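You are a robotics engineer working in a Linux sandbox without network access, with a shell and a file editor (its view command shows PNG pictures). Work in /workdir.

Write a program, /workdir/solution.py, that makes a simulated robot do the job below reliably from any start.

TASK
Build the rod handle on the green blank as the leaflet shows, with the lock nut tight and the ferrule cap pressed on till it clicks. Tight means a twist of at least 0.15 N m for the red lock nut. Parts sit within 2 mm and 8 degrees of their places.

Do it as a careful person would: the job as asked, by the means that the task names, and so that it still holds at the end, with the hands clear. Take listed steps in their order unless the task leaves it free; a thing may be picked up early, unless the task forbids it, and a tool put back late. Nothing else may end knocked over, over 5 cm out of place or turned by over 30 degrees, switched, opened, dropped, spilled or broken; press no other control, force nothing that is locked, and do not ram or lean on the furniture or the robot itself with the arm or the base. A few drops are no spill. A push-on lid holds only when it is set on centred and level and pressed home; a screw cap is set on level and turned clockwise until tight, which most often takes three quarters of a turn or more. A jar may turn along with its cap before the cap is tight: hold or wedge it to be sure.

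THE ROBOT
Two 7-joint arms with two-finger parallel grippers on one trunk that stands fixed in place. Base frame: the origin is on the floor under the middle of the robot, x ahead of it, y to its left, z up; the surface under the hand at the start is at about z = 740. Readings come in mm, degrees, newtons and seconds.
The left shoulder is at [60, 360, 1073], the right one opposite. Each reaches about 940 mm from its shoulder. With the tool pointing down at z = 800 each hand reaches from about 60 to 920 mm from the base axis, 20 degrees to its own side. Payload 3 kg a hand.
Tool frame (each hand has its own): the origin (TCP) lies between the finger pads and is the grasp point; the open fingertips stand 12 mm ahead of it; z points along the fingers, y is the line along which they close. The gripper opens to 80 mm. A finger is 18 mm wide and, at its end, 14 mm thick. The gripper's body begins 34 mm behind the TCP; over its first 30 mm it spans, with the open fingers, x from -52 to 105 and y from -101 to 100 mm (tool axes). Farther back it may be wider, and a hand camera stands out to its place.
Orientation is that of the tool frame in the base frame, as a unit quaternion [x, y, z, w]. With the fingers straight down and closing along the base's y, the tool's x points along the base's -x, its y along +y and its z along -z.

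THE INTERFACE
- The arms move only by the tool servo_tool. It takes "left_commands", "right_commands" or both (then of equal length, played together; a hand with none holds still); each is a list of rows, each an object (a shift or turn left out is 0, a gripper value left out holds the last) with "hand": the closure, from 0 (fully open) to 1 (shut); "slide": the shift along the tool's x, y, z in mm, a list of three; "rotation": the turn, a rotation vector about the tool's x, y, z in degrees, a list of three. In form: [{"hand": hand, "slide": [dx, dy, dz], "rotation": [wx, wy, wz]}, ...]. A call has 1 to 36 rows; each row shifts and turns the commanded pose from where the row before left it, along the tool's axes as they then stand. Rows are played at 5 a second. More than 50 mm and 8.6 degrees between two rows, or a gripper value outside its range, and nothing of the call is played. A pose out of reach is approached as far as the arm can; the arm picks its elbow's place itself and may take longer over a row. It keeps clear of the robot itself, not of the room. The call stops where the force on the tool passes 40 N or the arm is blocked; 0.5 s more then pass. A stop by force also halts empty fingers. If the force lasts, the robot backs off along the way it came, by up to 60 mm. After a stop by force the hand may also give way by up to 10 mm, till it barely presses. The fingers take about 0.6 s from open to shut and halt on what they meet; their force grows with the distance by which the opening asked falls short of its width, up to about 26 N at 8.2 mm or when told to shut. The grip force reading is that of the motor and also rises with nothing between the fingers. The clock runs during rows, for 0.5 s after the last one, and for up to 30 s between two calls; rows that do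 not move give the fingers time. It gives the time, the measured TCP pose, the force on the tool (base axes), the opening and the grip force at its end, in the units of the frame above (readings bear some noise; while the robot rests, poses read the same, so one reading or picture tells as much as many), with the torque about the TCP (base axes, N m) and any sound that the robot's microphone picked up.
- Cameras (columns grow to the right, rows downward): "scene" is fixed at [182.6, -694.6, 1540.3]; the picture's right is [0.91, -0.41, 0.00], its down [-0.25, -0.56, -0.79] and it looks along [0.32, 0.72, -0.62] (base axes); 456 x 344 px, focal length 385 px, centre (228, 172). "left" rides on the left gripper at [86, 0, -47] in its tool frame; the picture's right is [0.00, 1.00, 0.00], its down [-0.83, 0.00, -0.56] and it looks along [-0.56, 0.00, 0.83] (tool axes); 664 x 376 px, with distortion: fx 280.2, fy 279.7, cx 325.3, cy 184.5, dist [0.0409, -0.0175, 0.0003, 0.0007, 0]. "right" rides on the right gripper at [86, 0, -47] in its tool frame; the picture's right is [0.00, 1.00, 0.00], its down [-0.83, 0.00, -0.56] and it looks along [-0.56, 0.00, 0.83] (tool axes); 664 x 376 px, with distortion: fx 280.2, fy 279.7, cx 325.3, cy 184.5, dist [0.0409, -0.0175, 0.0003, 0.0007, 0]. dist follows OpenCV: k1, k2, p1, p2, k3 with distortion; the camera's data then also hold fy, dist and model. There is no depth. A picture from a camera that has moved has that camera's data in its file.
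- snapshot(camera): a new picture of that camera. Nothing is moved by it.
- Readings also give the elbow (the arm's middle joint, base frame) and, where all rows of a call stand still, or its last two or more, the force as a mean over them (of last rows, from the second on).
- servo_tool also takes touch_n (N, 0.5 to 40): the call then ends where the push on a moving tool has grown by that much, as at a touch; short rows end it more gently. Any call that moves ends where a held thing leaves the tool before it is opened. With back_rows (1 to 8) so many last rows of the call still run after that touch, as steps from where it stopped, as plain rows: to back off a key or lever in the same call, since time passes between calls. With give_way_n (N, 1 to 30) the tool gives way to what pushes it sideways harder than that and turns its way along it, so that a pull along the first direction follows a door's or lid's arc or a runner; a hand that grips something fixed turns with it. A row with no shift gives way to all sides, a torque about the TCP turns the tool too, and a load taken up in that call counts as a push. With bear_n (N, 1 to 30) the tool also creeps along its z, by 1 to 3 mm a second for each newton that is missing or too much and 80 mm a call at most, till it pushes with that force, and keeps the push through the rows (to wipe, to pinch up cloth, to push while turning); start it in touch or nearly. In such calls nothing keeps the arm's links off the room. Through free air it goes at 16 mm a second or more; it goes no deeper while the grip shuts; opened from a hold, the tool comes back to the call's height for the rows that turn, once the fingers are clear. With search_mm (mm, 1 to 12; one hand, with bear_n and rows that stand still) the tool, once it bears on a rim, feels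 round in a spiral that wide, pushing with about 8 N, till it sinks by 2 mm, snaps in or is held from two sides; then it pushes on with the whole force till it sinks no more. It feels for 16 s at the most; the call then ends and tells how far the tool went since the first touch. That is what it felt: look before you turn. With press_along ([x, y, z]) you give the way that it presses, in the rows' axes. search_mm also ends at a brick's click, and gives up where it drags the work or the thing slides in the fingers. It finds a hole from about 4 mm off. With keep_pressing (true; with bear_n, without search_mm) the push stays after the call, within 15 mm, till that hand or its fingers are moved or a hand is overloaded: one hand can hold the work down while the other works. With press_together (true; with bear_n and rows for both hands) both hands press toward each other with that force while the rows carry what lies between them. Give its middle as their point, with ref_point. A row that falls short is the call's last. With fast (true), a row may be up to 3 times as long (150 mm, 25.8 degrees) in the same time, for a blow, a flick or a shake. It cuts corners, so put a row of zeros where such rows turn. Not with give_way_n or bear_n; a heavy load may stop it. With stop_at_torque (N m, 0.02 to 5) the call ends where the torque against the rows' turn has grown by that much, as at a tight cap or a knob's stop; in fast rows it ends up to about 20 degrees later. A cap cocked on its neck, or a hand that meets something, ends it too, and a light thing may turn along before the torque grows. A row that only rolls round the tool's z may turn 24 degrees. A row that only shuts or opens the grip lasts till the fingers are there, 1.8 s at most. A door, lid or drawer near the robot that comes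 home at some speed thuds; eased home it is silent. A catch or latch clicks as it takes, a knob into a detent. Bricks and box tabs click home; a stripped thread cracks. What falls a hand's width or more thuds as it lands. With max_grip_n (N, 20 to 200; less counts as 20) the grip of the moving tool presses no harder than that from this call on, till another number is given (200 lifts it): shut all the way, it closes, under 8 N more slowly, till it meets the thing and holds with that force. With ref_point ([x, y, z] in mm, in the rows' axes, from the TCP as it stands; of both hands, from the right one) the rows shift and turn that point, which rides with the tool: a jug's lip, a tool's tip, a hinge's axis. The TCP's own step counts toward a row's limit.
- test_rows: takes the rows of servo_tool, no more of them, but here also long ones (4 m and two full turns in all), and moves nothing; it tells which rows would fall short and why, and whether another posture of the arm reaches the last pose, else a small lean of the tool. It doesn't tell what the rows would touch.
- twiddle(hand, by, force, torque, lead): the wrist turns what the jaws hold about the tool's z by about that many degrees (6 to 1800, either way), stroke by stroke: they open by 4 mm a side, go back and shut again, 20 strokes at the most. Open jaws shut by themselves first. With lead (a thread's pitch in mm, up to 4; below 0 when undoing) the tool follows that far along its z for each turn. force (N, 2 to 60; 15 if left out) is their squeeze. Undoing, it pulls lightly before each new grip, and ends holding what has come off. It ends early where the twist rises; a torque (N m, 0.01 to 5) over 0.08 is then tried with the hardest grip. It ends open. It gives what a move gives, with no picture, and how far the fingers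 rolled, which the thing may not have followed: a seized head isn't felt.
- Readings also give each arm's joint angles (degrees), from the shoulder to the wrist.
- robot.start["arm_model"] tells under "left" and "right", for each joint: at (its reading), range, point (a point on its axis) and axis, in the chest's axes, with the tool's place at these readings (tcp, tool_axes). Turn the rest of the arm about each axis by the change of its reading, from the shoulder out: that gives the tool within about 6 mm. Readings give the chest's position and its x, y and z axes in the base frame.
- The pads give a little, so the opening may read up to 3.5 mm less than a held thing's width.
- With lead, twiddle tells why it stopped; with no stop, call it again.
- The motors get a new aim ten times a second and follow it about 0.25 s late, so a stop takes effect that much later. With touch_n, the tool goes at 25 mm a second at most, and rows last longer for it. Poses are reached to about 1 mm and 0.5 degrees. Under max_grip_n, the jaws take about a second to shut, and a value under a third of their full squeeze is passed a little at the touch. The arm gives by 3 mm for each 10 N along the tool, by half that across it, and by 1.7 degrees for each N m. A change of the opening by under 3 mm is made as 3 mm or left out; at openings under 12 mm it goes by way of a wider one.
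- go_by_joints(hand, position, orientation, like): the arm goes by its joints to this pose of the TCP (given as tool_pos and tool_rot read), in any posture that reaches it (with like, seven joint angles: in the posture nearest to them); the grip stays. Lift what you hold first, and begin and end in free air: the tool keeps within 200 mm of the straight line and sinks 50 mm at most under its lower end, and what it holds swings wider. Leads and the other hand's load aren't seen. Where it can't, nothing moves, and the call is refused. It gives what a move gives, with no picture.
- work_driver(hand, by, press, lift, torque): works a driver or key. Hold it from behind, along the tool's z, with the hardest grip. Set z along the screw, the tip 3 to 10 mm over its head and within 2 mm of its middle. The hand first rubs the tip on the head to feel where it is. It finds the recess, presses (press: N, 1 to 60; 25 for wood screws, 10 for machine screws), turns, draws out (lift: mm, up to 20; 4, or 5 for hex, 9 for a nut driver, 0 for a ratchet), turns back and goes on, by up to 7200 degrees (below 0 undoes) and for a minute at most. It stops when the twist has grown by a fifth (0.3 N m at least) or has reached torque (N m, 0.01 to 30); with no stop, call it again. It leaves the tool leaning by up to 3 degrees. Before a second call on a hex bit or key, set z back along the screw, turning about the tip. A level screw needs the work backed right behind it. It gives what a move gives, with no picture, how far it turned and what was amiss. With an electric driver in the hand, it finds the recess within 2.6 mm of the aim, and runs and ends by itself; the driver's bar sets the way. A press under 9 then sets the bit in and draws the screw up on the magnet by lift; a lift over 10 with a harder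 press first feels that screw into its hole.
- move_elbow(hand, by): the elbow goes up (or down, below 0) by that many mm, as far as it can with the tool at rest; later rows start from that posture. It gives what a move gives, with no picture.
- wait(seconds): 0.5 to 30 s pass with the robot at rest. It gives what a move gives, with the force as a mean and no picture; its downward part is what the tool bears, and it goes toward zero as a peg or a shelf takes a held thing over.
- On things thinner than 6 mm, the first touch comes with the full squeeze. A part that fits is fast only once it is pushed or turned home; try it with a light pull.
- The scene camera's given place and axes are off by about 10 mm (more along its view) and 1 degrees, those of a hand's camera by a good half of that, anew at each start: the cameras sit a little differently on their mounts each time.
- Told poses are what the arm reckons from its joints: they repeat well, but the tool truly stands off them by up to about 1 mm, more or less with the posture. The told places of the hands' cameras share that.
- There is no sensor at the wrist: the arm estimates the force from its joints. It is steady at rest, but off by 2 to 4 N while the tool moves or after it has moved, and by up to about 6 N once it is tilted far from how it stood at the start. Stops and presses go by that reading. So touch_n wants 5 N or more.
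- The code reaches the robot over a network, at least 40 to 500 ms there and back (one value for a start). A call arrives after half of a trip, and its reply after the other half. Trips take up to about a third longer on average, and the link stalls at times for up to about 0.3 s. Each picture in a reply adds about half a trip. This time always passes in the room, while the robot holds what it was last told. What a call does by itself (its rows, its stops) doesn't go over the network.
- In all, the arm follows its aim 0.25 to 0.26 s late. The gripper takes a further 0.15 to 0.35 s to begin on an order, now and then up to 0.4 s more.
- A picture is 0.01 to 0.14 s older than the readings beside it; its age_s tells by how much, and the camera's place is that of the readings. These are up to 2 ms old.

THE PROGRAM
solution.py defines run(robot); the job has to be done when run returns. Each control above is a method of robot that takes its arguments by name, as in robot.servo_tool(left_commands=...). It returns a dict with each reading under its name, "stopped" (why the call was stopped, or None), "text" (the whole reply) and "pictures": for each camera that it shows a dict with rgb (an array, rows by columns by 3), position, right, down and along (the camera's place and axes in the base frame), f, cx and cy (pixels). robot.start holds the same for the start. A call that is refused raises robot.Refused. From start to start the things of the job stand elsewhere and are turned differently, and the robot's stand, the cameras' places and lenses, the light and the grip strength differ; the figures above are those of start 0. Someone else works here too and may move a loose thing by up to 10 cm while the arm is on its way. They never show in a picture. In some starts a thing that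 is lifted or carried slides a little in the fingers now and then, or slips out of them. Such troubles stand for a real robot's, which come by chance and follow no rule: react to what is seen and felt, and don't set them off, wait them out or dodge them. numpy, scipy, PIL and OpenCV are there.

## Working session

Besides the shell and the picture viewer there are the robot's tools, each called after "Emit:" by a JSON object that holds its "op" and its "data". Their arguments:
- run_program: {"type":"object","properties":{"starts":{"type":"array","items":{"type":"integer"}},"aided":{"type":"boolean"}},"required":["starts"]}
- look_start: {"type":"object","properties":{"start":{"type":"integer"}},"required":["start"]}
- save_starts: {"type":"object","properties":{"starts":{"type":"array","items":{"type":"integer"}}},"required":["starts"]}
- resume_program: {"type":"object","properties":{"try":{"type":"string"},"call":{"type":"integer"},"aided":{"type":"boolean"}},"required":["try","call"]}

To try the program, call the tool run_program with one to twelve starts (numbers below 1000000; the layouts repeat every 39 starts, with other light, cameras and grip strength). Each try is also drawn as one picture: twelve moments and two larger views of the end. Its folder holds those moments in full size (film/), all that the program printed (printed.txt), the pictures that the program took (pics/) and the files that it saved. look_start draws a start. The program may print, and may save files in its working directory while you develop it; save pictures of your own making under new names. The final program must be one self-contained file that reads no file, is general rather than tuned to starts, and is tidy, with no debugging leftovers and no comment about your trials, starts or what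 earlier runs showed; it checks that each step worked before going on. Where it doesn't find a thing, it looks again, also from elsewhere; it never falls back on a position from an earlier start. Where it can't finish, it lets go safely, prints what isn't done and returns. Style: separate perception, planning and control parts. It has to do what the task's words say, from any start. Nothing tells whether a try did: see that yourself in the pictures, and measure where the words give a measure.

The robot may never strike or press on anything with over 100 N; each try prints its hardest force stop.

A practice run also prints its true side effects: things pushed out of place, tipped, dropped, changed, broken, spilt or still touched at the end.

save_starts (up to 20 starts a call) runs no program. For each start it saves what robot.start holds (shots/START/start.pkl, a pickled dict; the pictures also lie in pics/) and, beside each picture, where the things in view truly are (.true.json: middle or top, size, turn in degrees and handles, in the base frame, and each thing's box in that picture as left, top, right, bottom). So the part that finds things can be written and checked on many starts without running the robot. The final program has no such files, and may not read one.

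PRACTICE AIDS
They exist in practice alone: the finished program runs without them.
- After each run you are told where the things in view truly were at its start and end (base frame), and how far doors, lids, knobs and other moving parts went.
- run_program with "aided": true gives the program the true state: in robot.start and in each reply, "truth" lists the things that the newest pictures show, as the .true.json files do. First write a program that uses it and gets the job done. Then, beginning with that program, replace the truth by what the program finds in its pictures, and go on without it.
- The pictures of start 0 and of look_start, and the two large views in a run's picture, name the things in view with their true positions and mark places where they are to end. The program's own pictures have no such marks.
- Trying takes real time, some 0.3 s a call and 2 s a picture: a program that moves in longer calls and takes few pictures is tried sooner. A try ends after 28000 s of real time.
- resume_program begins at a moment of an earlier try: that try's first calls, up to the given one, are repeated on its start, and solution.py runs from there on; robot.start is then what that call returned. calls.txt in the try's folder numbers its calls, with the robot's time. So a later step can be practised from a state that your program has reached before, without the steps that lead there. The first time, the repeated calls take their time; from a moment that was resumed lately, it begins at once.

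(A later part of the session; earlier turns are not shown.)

View /tmp/m.png

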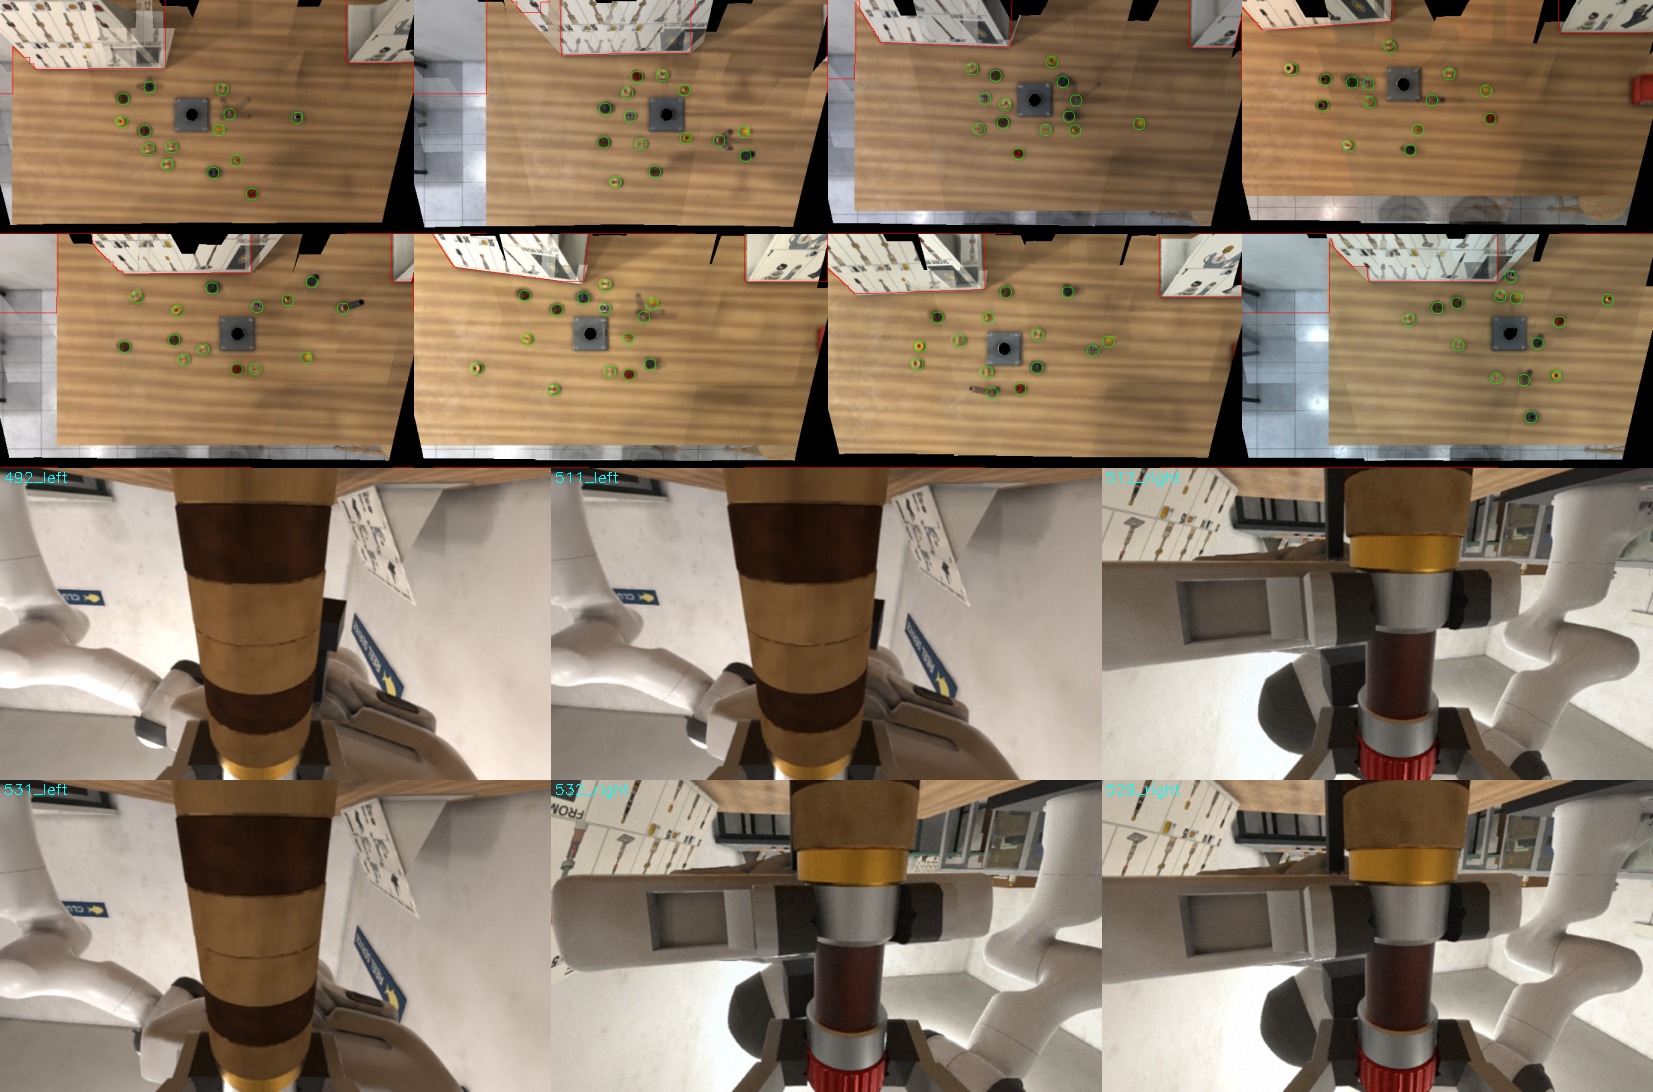

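```bash
cd /workdir; ls; ls src dev; wc -l src/*.py
```

```text
dev
pics
runs
shots
solution.py
src
start0
dev:
__pycache__
base.py
build.py
cal.pkl
kin.py
lib.py
main_collect.py
main_x.py
mont.py
py
refcal.pkl
refcal2.pkl
util.py

src:
a_head.py
b_shapes.py
c_view.py
d_fixture.py
e_parts.py
h_chain.py
m_arm.py
   76 src/a_head.py
  136 src/b_shapes.py
  199 src/c_view.py
  100 src/d_fixture.py
  120 src/e_parts.py
   57 src/h_chain.py
   95 src/m_arm.py
  783 total
```

```bash
cd /workdir; cat src/a_head.py src/b_shapes.py src/c_view.py
```

```text
"""Builds the rod handle of the leaflet on the green blank.

Lengths are in mm and angles in degrees; places are in the robot's base frame unless noted.
"""
from collections import namedtuple
from dataclasses import dataclass, field
from functools import cached_property

import cv2
import numpy as np
from scipy.optimize import least_squares, linear_sum_assignment
from scipy.spatial.transform import Rotation

# ======================================================================================
# Geometry
# ======================================================================================

UP = np.array([0.0, 0.0, 1.0])
FINGERS_DOWN = np.diag([-1.0, 1.0, -1.0])
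TABLE_Z = 740.0


def unit(v):
    v = np.asarray(v, float)
    return v / np.maximum(np.linalg.norm(v, axis=-1, keepdims=True), 1e-9)


def turn(vector):
    """The rotation matrix of a rotation vector in degrees."""
    return cv2.Rodrigues(np.radians(np.asarray(vector, float)))[0]


def turn_vector(matrix):
    return np.degrees(Rotation.from_matrix(matrix).as_rotvec())


def tool_axes(yaw, tilt=0.0):
    """Fingers down, then tilted about the closing line (below 0: camera low), then yawed."""
    return turn([0, 0, yaw]) @ turn([0, tilt, 0]) @ FINGERS_DOWN


def axes_along(axis):
    """A rotation that takes z to the given direction by the shortest way."""
    cross = np.cross(UP, axis)
    angle = np.degrees(np.arctan2(np.linalg.norm(cross), axis[2]))
    return turn(angle * (unit(cross) if np.linalg.norm(cross) > 1e-6 else np.array([1.0, 0, 0])))


class Pose(namedtuple("Pose", "p R")):
    """A place and an orientation."""

    def apply(self, points):
        return np.asarray(points, float) @ self.R.T + self.p

    def local(self, points):
        return (np.asarray(points, float) - self.p) @ self.R

    def times(self, other):
        return Pose(self.apply(other.p), self.R @ other.R)

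    def inverse(self):
        return Pose(-self.p @ self.R, self.R.T)

    def shifted(self, shift):
        return Pose(self.p + shift, self.R)

    def toward(self, other, share):
        return Pose(self.p + share * (other.p - self.p), self.R @ turn(share * turn_vector(self.R.T @ other.R)))

    def distance(self, other):
        """How far the other pose is shifted and turned."""
        return np.linalg.norm(other.p - self.p), np.linalg.norm(turn_vector(self.R.T @ other.R))


def standing(x, y, z, yaw=0.0):
    return Pose(np.array([x, y, z], float), turn([0, 0, yaw]))
# ======================================================================================
# The things of the job
# ======================================================================================


@dataclass(frozen=True)
class Turned:
    """A turned shape: (height, radius) from its foot up, and the radius of its bore."""
    profile: tuple
    bore: float = 0.0
    blind: bool = False

    @property
    def height(self):
        return self.profile[-1][0]

    @property
    def radius(self):
        return max(r for _, r in self.profile)

    def radius_at(self, z):
        return np.interp(z, *zip(*self.profile))

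    def hides(self, points, eye):
        """Which points the shape hides from the eye (all in the shape's own frame)."""
        steps = np.geomspace(0.8, 1.3 * max(self.height, 2 * self.radius), 24)
        path = points[:, None] + steps[:, None] * unit(eye - points)[:, None]
        r, z = np.hypot(path[..., 0], path[..., 1]), path[..., 2]
        hollow = 0.0 if self.blind else self.bore + 0.1
        return ((z > 0.05) & (z < self.height - 0.05) & (r >= hollow) & (r < self.radius_at(z) - 0.1)).any(axis=1)

    def outline(self, eye, spacing=2.0):
        """Points and directions of the edges that are seen from the eye."""
        circles = list(self.profile)
        if self.bore:
            circles += [(0.0, self.bore)] if self.blind else [(0.0, self.bore), (self.height, self.bore)]
        points, directions = [], []
        for z, r in circles:
            angle = np.linspace(0, 2 * np.pi, int(2 * np.pi * r / spacing), endpoint=False)
            cos, sin = np.cos(angle), np.sin(angle)
            points.append(np.c_[r * cos, r * sin, np.full_like(cos, z)])
            directions.append(np.c_[-sin, cos, 0 * cos])
        away, bearing = np.hypot(eye[0], eye[1]), np.arctan2(eye[1], eye[0])
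        for (z0, r0), (z1, r1) in zip(self.profile, self.profile[1:]):
            if z1 - z0 < 3:
                continue
            grazing = (r0 + (r1 - r0) / (z1 - z0) * (eye[2] - z0)) / max(away, 1e-6)
            if abs(grazing) >= 1:
                continue
            seen_length = (z1 - z0) * away / np.hypot(away, eye[2] - z1)
            share = np.linspace(0, 1, int(seen_length / spacing) + 2)[1:-1, None]
            for angle in bearing + np.array([1, -1]) * np.arccos(grazing):
                low, high = (np.array([r * np.cos(angle), r * np.sin(angle), z]) for z, r in ((z0, r0), (z1, r1)))
                points.append(low + share * (high - low))
                directions.append(0 * share + unit(high - low))
        points, directions = np.vstack(points), np.vstack(directions)
        seen = ~self.hides(points, eye)
        return points[seen], directions[seen]


class Plate:
    """The square plate that carries the blank."""
    half, height = 54.8, 8.0

    def outline(self, eye, spacing=3.0):
        along = np.arange(5 - self.half, self.half - 4, spacing)[:, None]
        points, directions = [], []
        for out in np.array([[1.0, 0, 0], [0, 1, 0], [-1, 0, 0], [0, -1, 0]]):
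            direction = np.cross(UP, out)
            z = 0.0 if eye @ out > self.half else self.height
            points.append(self.half * out + along * direction + z * UP)
            directions.append(0 * along + direction)
        return np.vstack(points), np.vstack(directions)


@dataclass(frozen=True)
class BareBlank:
    """The blank from some height over the table up to its tip."""
    start: float

    def outline(self, eye):
        length = BLANK_HEIGHT - self.start
        rod = Turned(((0, BLANK_RADIUS), (length - 1.5, BLANK_RADIUS), (length, BLANK_RADIUS - 1.5)))
        points, directions = rod.outline(eye - self.start * UP, spacing=1.5)
        keep = points[:, 2] > 1
        return points[keep] + self.start * UP, directions[keep]


@dataclass(frozen=True)
class Pads:
    """The dark finger pads' front and back edges on the camera's side, in the tool's frame."""
    opening: float

    def outline(self, eye=None):
        front = np.c_[np.full(14, 8.8), np.linspace(2, 7.5, 14), np.full(14, 9.0)]
        back = np.c_[np.full(18, 8.8), np.full(18, 9.45), np.linspace(-6, 6, 18)]
        points = np.vstack([front, back]) + [0, self.opening / 2, 0]
        directions = np.repeat([[0, 1.0, 0], [0, 0, -1.0]], [14, 18], axis=0)
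        return np.vstack([points, points * [1, -1, 1]]), np.vstack([directions, directions * [1, 1, -1]])


PLATE = Plate()
BLANK_HEIGHT, BLANK_RADIUS, CHUCK_HEIGHT = 271.0, 5.85, 26.0


@dataclass(frozen=True)
class Kind:
    """A kind of part.

    tone and leeway: the colour of its top against the table's wood (see tones) and how much that varies;
    hold: the height of the grip over its foot; rise: how much it adds to the handle.
    """
    name: str
    shape: Turned
    tone: tuple
    leeway: tuple
    hold: float
    rise: float
    shiny: bool = False


CORK = Turned(((0, 16), (12.7, 16)), 6.5)
BUTT = Kind("rubber butt ring", Turned(((0, 17), (18, 17)), 6.5), (-0.63, -0.21, -0.32), (0.3, 0.1, 0.13), 16, 18)
PALE = Kind("pale cork ring", CORK, (0.23, -0.03, 0.07), (0.17, 0.07, 0.12), 14.5, 12.7)
DARK = Kind("dark cork ring", CORK, (-0.63, 0.11, -0.06), (0.3, 0.1, 0.12), 14.5, 12.7)
TRIM = Kind("gold trim ring", Turned(((0, 15), (8, 15)), 6.5), (0, 0.04, 0.54), (0.45, 0.12, 0.2), 14.5, 8, True)
SEAT = Kind("reel seat", Turned(((0, 13.5), (12, 13.5), (12.01, 11.5), (42, 11.5), (42.01, 9.75), (74, 9.75)), 6.5),
            (-0.5, -0.15, -0.25), (0.45, 0.12, 0.15), 60, 42, True)
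HOOD = Kind("sliding hood", Turned(((0, 13.5), (13, 13.5)), 10.4), (0.3, -0.19, -0.27), (0.45, 0.1, 0.15), 14.5, 13, True)
NUT = Kind("red lock nut", Turned(((0, 14), (13, 14)), 10.2), (-0.6, 0.85, -0.05), (0.6, 0.35, 0.22), 14.5, 19)
GRIP = Kind("tapered fore grip", Turned(((0, 14.5), (34, 11)), 6.5), (-0.64, -0.17, -0.28), (0.3, 0.11, 0.14), 22, 34)
CHECK = Kind("winding check", Turned(((0, 11), (4.5, 11), (9, 8.3)), 6.5), (-0.2, 0.07, 0.45), (0.5, 0.13, 0.24), 14.5, 9)
CAP = Kind("yellow ferrule cap", Turned(((0, 9.5), (14, 9.5), (18, 7.8)), 6.2, blind=True),
           (0.08, -0.04, 0.96), (0.35, 0.1, 0.25), 17, 0)
LEAFLET_ORDER = (BUTT, PALE, DARK, PALE, PALE, DARK, PALE, TRIM, SEAT, HOOD, NUT, GRIP, CHECK, CAP)
KINDS = tuple(dict.fromkeys(LEAFLET_ORDER))
# ======================================================================================
# Perception: pictures and edges
# ======================================================================================

AS_TOLD = Pose(np.zeros(3), np.eye(3))


def tones(rgb):
    """Brightness, red over green and green over blue, as logarithms."""
    r, g, b = np.moveaxis(np.log(np.asarray(rgb, np.float32) + 8), -1, 0)
    return np.stack([(r + g + b) / 3, r - g, g - b], axis=-1)


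def paleness(tone):
    return -(tone[..., 1] + tone[..., 2])


class View:
    """A hand camera's picture with the camera's pose and the fingers that stand in it."""

    def __init__(self, picture, tool, opening, mount=AS_TOLD):
        axes = np.array([picture["right"], picture["down"], picture["along"]], float).T
        self.told = Pose(np.array(picture["position"], float), Rotation.from_matrix(axes).as_matrix())
        self.pose, self.tool, self.opening = self.told.times(mount), tool, opening
        self.focal = np.array([picture["f"], picture.get("fy", picture["f"])], float)
        self.centre = np.array([picture["cx"], picture["cy"]], float)
        self.dist = np.array(picture.get("dist", np.zeros(5)), float)
        self.image = cv2.GaussianBlur(np.asarray(picture["rgb"], np.float32), (0, 0), 0.6)
        self.size = np.array(self.image.shape[1::-1])
        level = cv2.GaussianBlur(self.image.mean(axis=2), (0, 0), 2.0)[..., None] + 30
        self.slope = [cv2.Sobel(self.image, cv2.CV_32F, *d, scale=1 / 8) / level for d in ((1, 0), (0, 1))]

    @cached_property
    def tones(self):
        """Each pixel's tones less those of the wood around it."""
        found = tones(self.image)
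        coarse = cv2.resize(found, None, fx=0.25, fy=0.25, interpolation=cv2.INTER_AREA)
        warm = paleness(coarse) < -0.35
        usual = np.median(coarse[warm] if warm.any() else coarse.reshape(-1, 3), axis=0)
        wood = (np.abs(coarse - usual) < (0.6, 0.1, 0.13)).all(axis=2).astype(np.float32)[..., None]
        total, share = cv2.GaussianBlur(wood * coarse, (0, 0), 8), cv2.GaussianBlur(wood, (0, 0), 8)[..., None]
        return found - cv2.resize((total + 0.02 * usual) / (share + 0.02), tuple(self.size))

    @cached_property
    def uncovered(self):
        """1 at the pixels that lie clear of the fingers, of the picture's rim and of what was covered, else 0."""
        mask = np.pad(np.ones(self.size[::-1] - 4, np.float32), 2)
        for low, high in self.fingers(4.0):
            self.cover(self.tool.apply(np.where(list(np.ndindex(2, 2, 2)), high, low)), mask)
        return mask

    def cover(self, points, mask=None):
        """Marks the pixels as covered that a convex thing with these corners takes up."""
        points = points[self.pose.local(points)[:, 2] > 15]
        if len(points):
            hull = cv2.convexHull(self.project(points).astype(np.int32))
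            cv2.fillConvexPoly(self.uncovered if mask is None else mask, hull, 0)

    def fingers(self, margin):
        """Opposite corners of the boxes that hold the fingers, in the tool's frame."""
        return [np.array([[-9 - margin, side * (self.opening / 2 - margin), -34],
                          [9 + margin, side * (self.opening / 2 + thick + margin), front + margin]])
                for side in (1, -1) for thick, front in ((15.0, 9.0), (28.0, -8.0))]

    def pixels(self, in_camera):
        depth = in_camera[..., 2]
        x, y = (np.clip(in_camera[..., i] / np.maximum(depth, 1e-3), -2, 2) for i in (0, 1))
        k1, k2, p1, p2, k3 = self.dist
        r2 = x * x + y * y
        scale = 1 + np.minimum(r2, 3) * (k1 + np.minimum(r2, 3) * (k2 + np.minimum(r2, 3) * k3))
        bent = np.stack([x * scale + 2 * p1 * x * y + p2 * (r2 + 2 * x * x),
                         y * scale + p1 * (r2 + 2 * y * y) + 2 * p2 * x * y], axis=-1)
        return bent * self.focal + self.centre

    def project(self, points):
        return self.pixels(self.pose.local(points))

    def sees(self, points, margin=0.3):
        """Which points are in the picture and not behind the fingers, these grown by the margin."""
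        uv = self.project(points)
        seen = ((uv > 2) & (uv < self.size - 3)).all(axis=-1)
        if margin is None:
            return seen
        eye, ends = self.tool.local(self.pose.p), self.tool.local(points)
        rays = np.where(np.abs(ends - eye) < 1e-6, 1e-6, ends - eye)
        for corners in self.fingers(margin):
            a, b = (corners[0] - eye) / rays, (corners[1] - eye) / rays
            enter, leave = np.minimum(a, b).max(axis=-1), np.maximum(a, b).min(axis=-1)
            seen &= ~((enter < leave) & (enter < 1))
        return seen

    def sample(self, uv, image=None):
        flat = np.asarray(uv, np.float32).reshape(-1, uv.shape[-2], 2)
        values = cv2.remap(self.image if image is None else image, flat, None, cv2.INTER_LINEAR,
                           borderMode=cv2.BORDER_REPLICATE)
        return values.reshape(uv.shape[:-1] + (-1,))

    def tones_at(self, points):
        return self.sample(self.project(points), self.tones)

    def contrast(self, uv, normals):
        """How steeply the colour changes along the normals, as a share of the brightness."""
        change = sum(self.sample(uv, slope) * normals[..., i, None] for i, slope in enumerate(self.slope))
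        return np.linalg.norm(change, axis=-1)

    def trace(self, in_camera, directions):
        """The pixels of outline points, and the outline's normals there."""
        uv = self.pixels(in_camera)
        along = unit(self.pixels(in_camera + 0.1 * directions) - uv)
        return uv, along[:, ::-1] * [1, -1]

    def nearest_edges(self, uv, normals, reach):
        """How far along each normal the likeliest edge lies, and its contrast."""
        offsets = np.arange(-reach - 2.0, reach + 2.25, 0.5)
        line = uv[:, None] + offsets[:, None] * normals[:, None]
        along = (normals[:, ::-1] * [1, -1])[:, None]
        colour = sum(self.sample(line + s * along) for s in (-1, 0, 1)) / 3
        steep = np.linalg.norm(colour[:, 5:-1] - colour[:, 1:-5], axis=-1) / 2
        before, here, after = steep[:, :-2], steep[:, 1:-1], steep[:, 2:]
        near, far = colour[:, :-8].mean(axis=2), colour[:, 8:].mean(axis=2)
        contrast = np.where((here >= before) & (here > after), here / ((near + far) / 2 + 30), 0)
        offsets = offsets[4:-4]
        best = np.arange(len(uv)), (np.sqrt(contrast) * np.exp(-0.5 * (offsets / (0.7 * reach)) ** 2)).argmax(axis=1)
        fine = np.clip(0.25 * (before - after) / np.minimum(before + after - 2 * here, -1e-6), -0.25, 0.25)
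        glare = 0.5 * (far - near) / (far + near + 1)  # blur makes the brighter side look wider
        return (offsets + fine + glare)[best], contrast[best]


EDGE_CONTRAST = 0.035
Marks = namedtuple("Marks", "index points edges normals weight")


def edge_weight(contrast):
    return contrast ** 2 / (contrast ** 2 + EDGE_CONTRAST ** 2)


def seen_outline(view, shape, pose, margin=0.3):
    """The outline of a shape at a pose, as far as the view shows it."""
    points, directions = shape.outline(pose.local(view.pose.p))
    seen = view.sees(pose.apply(points), None if isinstance(shape, Pads) else margin)
    return points[seen], directions[seen]


def outline_scores(view, shape, pose, shifts):
    """How well the shape's outline lies on edges of the picture, for each shift of the pose."""
    points, directions = seen_outline(view, shape, pose)
    if len(points) < 12:
        return np.zeros(len(shifts))
    some = slice(None, None, 1 + len(points) // 120)
    points, directions = pose.apply(points[some]), directions[some] @ pose.R.T
    _, normals = view.trace(view.pose.local(points), directions @ view.pose.R)
    uv = view.project(points + shifts[:, None])
    across, along = view.contrast(uv, normals), view.contrast(uv, normals[:, ::-1] * [1, -1])
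    return edge_weight(np.maximum(across - along, 0)).mean(axis=1)


def shift_grid(reach, step, first=(1, 0, 0), second=(0, 1, 0)):
    a, b = np.meshgrid(*2 * [np.arange(-reach, reach + step / 2, step)])
    return a.reshape(-1, 1) * first + b.reshape(-1, 1) * second


def fit_outlines(sightings, place, spread, reaches=(3.0, 2.0, 1.5), start=None):
    """Fits numbers so that outlines fall on the edges of pictures.

    sightings: (view, shape) pairs; place(numbers, view, shape) gives the shape's pose in that camera's frame;
    spread: how far each number is expected from zero. Gives the numbers and, for each sighting, the
    share of its outline that lies on edges.
    """
    spread = np.asarray(spread, float)
    numbers = np.zeros(len(spread)) if start is None else np.array(start, float)
    support = np.zeros(len(sightings))
    for reach in reaches:
        marks = []
        for index, (view, shape) in enumerate(sightings):
            pose = place(numbers, view, shape)
            points, directions = seen_outline(view, shape, view.pose.times(pose))
            if len(points) >= 8:
                uv, normals = view.trace(pose.apply(points), directions @ pose.R.T)
                offsets, contrast = view.nearest_edges(uv, normals, reach)
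                marks.append(Marks(index, points, uv + offsets[:, None] * normals, normals, edge_weight(contrast)))
        if not marks:
            break

        def misses(values):
            return [((sightings[m.index][0].pixels(place(values, *sightings[m.index]).apply(m.points)) - m.edges)
                     * m.normals).sum(axis=1) for m in marks]

        miss = np.concatenate(misses(numbers))
        slopes = np.array([(np.concatenate(misses(numbers + step)) - miss) / 0.01
                           for step in 0.01 * np.eye(len(numbers))]).T
        change = np.zeros(len(numbers))
        for tolerance in np.geomspace(reach, max(0.25 * reach, 0.4), 5):
            weight = np.concatenate([m.weight for m in marks]) / (1 + ((miss + slopes @ change) / tolerance) ** 2) ** 2
            normal = slopes.T @ (weight[:, None] * slopes) + np.diag(spread ** -2.0)
            change = -np.linalg.solve(normal, slopes.T @ (weight * miss) + numbers / spread ** 2)
        numbers = numbers + change
        for m, miss in zip(marks, misses(numbers)):
            support[m.index] = np.mean(m.weight * np.exp(-0.5 * (miss / 0.6) ** 2))
    return numbers, support
```

```bash
cd /workdir; cat src/d_fixture.py src/e_parts.py
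```

```text
# ======================================================================================
# Perception: the plate, the blank and the cameras' mounts
# ======================================================================================

MAP_STEP = 2.0
MAP_X, MAP_Y = np.arange(220.0, 1000, MAP_STEP), np.arange(-720.0, 660, MAP_STEP)


def map_place(row, column):
    return np.array([MAP_X[0] + row * MAP_STEP, MAP_Y[0] + column * MAP_STEP])


def table_map(view, height):
    """The view's tones laid out on a level plane over the table, and where it sees that plane."""
    points = np.stack(np.broadcast_arrays(MAP_X[:, None], MAP_Y[None, :], TABLE_Z + height), axis=-1).astype(np.float32)
    uv = view.project(points)
    return view.sample(uv, view.tones), view.sample(uv, view.uncovered)[..., 0] > 0.99


def ring_mean(values, inner, outer):
    span = np.arange(-int(outer / MAP_STEP), int(outer / MAP_STEP) + 1) * MAP_STEP
    radius = np.hypot(span[:, None], span[None, :])
    ring = ((radius >= inner) & (radius <= outer)).astype(np.float32)
    return cv2.filter2D(values.astype(np.float32), -1, ring / ring.sum(), borderType=cv2.BORDER_CONSTANT)


def find_plate(view):
    """The plate's pose and how sure that is: a grey square with a bright middle and wood all round."""
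    tone, seen = table_map(view, PLATE.height)
    grey, wood = seen & (paleness(tone) > 0.36), seen & (np.abs(paleness(tone)) < 0.22)
    score = ring_mean(grey & (tone[..., 0] < 0.35), 30, 52) * ring_mean(wood, 82, 100) * ring_mean(grey, 0, 52)
    x, y = map_place(*np.unravel_index(score.argmax(), score.shape))
    shifts = shift_grid(12, 2.0)
    trials = [(outline_scores(view, PLATE, standing(x, y, TABLE_Z, yaw), shifts), yaw) for yaw in range(-45, 45, 3)]
    scores, yaw = max(trials, key=lambda trial: trial[0].max())
    x, y, _ = shifts[scores.argmax()] + (x, y, 0)

    def place(numbers):
        return standing(x + numbers[0], y + numbers[1], TABLE_Z + numbers[2], yaw + numbers[3])

    numbers, support = fit_outlines([(view, PLATE)], lambda n, v, _: v.pose.inverse().times(place(n)), [3, 3, 6, 3])
    return place(numbers), min(score.max(), support[0])


def shift_by_pads(views):
    """Roughly how far the camera sits off its told place, from where the dark pads show."""
    shifts = (shift_grid(20, 1.25) + np.arange(-30, 31, 2.5)[:, None, None] * UP).reshape(-1, 3)
    scores = np.zeros(len(shifts))
    for view in views:
        points, directions = (values[::3] for values in Pads(view.opening).outline())
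        tool = view.told.inverse().times(view.tool)
        _, outward = view.trace(tool.apply(points), directions @ tool.R.T)
        uv = view.pixels(tool.apply(points) - shifts[:, None])
        outside, inside = (tones(view.sample(uv + step * outward))[..., 0] for step in (2.5, -2.5))
        scores += np.minimum(outside - inside, 0.8).mean(axis=1)
    return shifts[scores.argmax()]


def calibrate(views, plate):
    """The camera's offset from its told place, the blank's foot, and how well the views agree with both.

    The views show the pads, the plate and the bare blank from several sides.
    """
    def mount(numbers):
        return Pose(numbers[:3], turn(numbers[3:6]))

    def foot(numbers):
        return Pose(plate.p * [1, 1, 0] + [numbers[6], numbers[7], TABLE_Z], plate.R @ turn([0, 0, numbers[8]]))

    def place(numbers, view, shape):
        return view.told.times(mount(numbers)).inverse().times(view.tool if isinstance(shape, Pads) else foot(numbers))

    def adopt(numbers):
        for view in views:
            view.pose = view.told.times(mount(numbers))

    spread = np.array([8, 8, 12, 0.7, 0.7, 0.7, 10, 10, 2.0])
    rough = np.r_[shift_by_pads(views), np.zeros(6)]
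    adopt(rough)
    marks = []
    for view in views:
        pads = Pads(view.opening)
        marks += [(view, pads, point, view.project(view.tool.apply(point))) for point in pads.outline()[0][[0, -1]]]
        for shape, point, step in ((PLATE, PLATE.height * UP, 1.0), (BareBlank(150.0), BLANK_HEIGHT * UP, 0.6)):
            if view.sees(foot(rough).apply(point)):
                shifts = shift_grid(20, step)
                shift = shifts[outline_scores(view, shape, foot(rough), shifts).argmax()]
                marks.append((view, shape, point, view.project(foot(rough).apply(point) + shift)))

    def misses(numbers):
        return np.concatenate([view.pixels(place(numbers, view, shape).apply(point)) - uv
                               for view, shape, point, uv in marks] + [numbers / spread])

    numbers = least_squares(misses, rough, loss="soft_l1").x
    sightings = [(view, shape) for view in views for shape in (Pads(view.opening), PLATE, BareBlank(CHUCK_HEIGHT + 10))]
    for reaches in ((6.0, 4.0, 3.0), (2.0, 1.5)):
        adopt(numbers)
        numbers, support = fit_outlines(sightings, place, spread, reaches, start=numbers)
    adopt(numbers)
    return mount(numbers), foot(numbers), support.reshape(-1, 3)
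# ======================================================================================
# Perception: the loose parts
# ======================================================================================

Part = namedtuple("Part", "kind pose score")
PART_SCORE = 0.36


def circle(radius, z, count=24):
    angle = np.linspace(0, 2 * np.pi, count, endpoint=False)
    return np.c_[radius * np.cos(angle), radius * np.sin(angle), np.full(count, z)]


def likeness(kind, tone):
    """From 0 to 1, how much tones look like the kind's top."""
    match = np.exp(-0.5 * (((tone - np.float32(kind.tone)) / np.float32(kind.leeway)) ** 2).sum(axis=-1))
    return np.maximum(match, 0.8 * np.clip((tone[..., 0] - 0.35) / 0.15, 0, 1)) if kind.shiny else match


def darkness(tone):
    return np.clip((-tone[..., 0] - 0.2) / 0.7, 0, 1)


def woodness(tone):
    """From 0 to 1, how much tones look like wood, lit or in shade."""
    return np.exp(-0.5 * ((tone[..., 1:] / (0.09, 0.14)) ** 2).sum(axis=-1)) * np.clip((tone[..., 0] + 1.1) / 0.5, 0, 1)


def top_radii(shape):
    """The radii between which a part's top shows its own colour."""
    outer, inner = shape.profile[-1][1], 0.0 if shape.blind else shape.bore
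    return inner + 0.3 * (outer - inner), inner + 0.75 * (outer - inner)


def likely_places(view, kinds):
    """Where the view shows a ring of some kind's colour and size, with a dark hole if it has one."""
    maps = {height: table_map(view, height) for height in {round(kind.shape.height) for kind in kinds}}
    for kind in kinds:
        tone, seen = maps[round(kind.shape.height)]
        like, (inner, outer), rim = likeness(kind, tone) * seen, top_radii(kind.shape), kind.shape.radius
        score = ring_mean(like, inner - 0.8, outer + 0.8) * ring_mean(woodness(tone) * seen, rim + 4, rim + 12)
        if not kind.shape.blind:
            score *= ring_mean(darkness(tone), 0, 3)
        rows, columns = np.nonzero((score == cv2.dilate(score, np.ones((13, 13)))) & (score > 0.04))
        for i in np.argsort(-score[rows, columns])[:LEAFLET_ORDER.count(kind) + 3]:
            yield kind, standing(*map_place(rows[i], columns[i]), TABLE_Z)


def colour_score(view, kind, pose):
    """From 0 to 1, how well the colours at and around a standing part agree with its kind."""
    shape = kind.shape
    top = np.vstack([circle(radius, shape.height) for radius in top_radii(shape)])
    score = np.sqrt(np.mean(likeness(kind, view.tones_at(pose.apply(top)))))
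    if not shape.blind:
        score *= 0.2 + 0.8 * np.max(darkness(view.tones_at(pose.apply(circle(0.5 * shape.bore, shape.height, 8)))))
    around = np.vstack([circle(r + 4.5, z) for z, r in (shape.profile[0], shape.profile[-1])])
    eye = pose.local(view.pose.p)
    grown = Turned(tuple((z, r + 3) for z, r in shape.profile))
    around = around[~grown.hides(around, eye) & ~grown.hides(around, 2 * around - eye)]
    return score * (0.3 + 0.7 * np.mean(woodness(view.tones_at(pose.apply(around))))) if len(around) else score


def shows_part(view, kind, pose):
    points = pose.apply(np.vstack([circle(r, z, 8) for z, r in (kind.shape.profile[0], kind.shape.profile[-1])]))
    return view.sample(view.project(points), view.uncovered).mean() > 0.8


def measure_part(views, kind, pose, reaches=(2.5, 1.5)):
    """A standing part near the pose, fitted to the views that show it, and scored by the best two."""
    views = [view for view in views if shows_part(view, kind, pose)]
    if not views:
        return Part(kind, pose, 0.0)
    shift, support = fit_outlines([(view, kind.shape) for view in views],
                                  lambda n, view, _: view.pose.inverse().times(pose.shifted([n[0], n[1], 0])), [3, 3], reaches)
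    pose = pose.shifted([*shift, 0])
    scores = sorted(np.sqrt(share) * colour_score(view, kind, pose) for view, share in zip(views, support))
    return Part(kind, pose, float(np.mean(scores[-2:])))


def find_parts(views, kinds=KINDS):
    """The standing parts that the views show, likeliest first; of two at one place only the likelier."""
    tried = []
    for view in views:
        for kind, pose in likely_places(view, kinds):
            if not any(part.kind is kind and part.pose.distance(pose)[0] < 4 for part in tried):
                tried.append(measure_part(views, kind, pose))
    parts = []
    for part in sorted(tried, key=lambda part: -part.score):
        if part.score > 0.7 * PART_SCORE and not any(explains(better, part, views) for better in parts):
            parts.append(part)
    return parts


def explains(better, part, views):
    """Whether a part may be no more than another reading of a better one."""
    if np.linalg.norm(part.pose.p - better.pose.p) < part.kind.shape.radius + better.kind.shape.radius - 4:
        return True
    tops = np.array([thing.pose.apply(thing.kind.shape.height * UP) for thing in (better, part)])
    in_line = any(shows_part(view, part.kind, part.pose) and np.linalg.norm(np.subtract(*view.project(tops))) < 7
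                  for view in views)
    return in_line and part.score < max(PART_SCORE, 0.75 * better.score)


def cover_fixture(view, foot, built):
    """Keeps the blank, and what is built on it up to that height, out of the search for parts."""
    for radius, low, high in ((24, 8, CHUCK_HEIGHT), (18, CHUCK_HEIGHT, built), (7.5, built, BLANK_HEIGHT)):
        for z0, z1 in zip(np.linspace(low, high, 5), np.linspace(low, high, 5)[1:]):
            view.cover(foot.apply(np.vstack([circle(radius, z, 12) for z in (z0, z1)])))


def find_backdrop(views, foot):
    """The map's cells at and behind the foot of whatever stands pale and wide at the back: leaflets and the wall."""
    pale, wood = np.zeros((2, len(MAP_X), len(MAP_Y)), bool)
    for view in views:
        tone, seen = table_map(view, 0.0)
        pale |= seen & (paleness(tone) > 0.3)
        wood |= seen & (woodness(tone) > 0.5)
    standing_there = (pale & ~wood & (MAP_X[:, None] > foot.p[0] + 70)).astype(np.uint8)
    standing_there = cv2.morphologyEx(standing_there, cv2.MORPH_OPEN, np.ones((2, 27), np.uint8))
    return np.maximum.accumulate(cv2.dilate(standing_there, np.ones((3, 5), np.uint8)), axis=0) > 0
```

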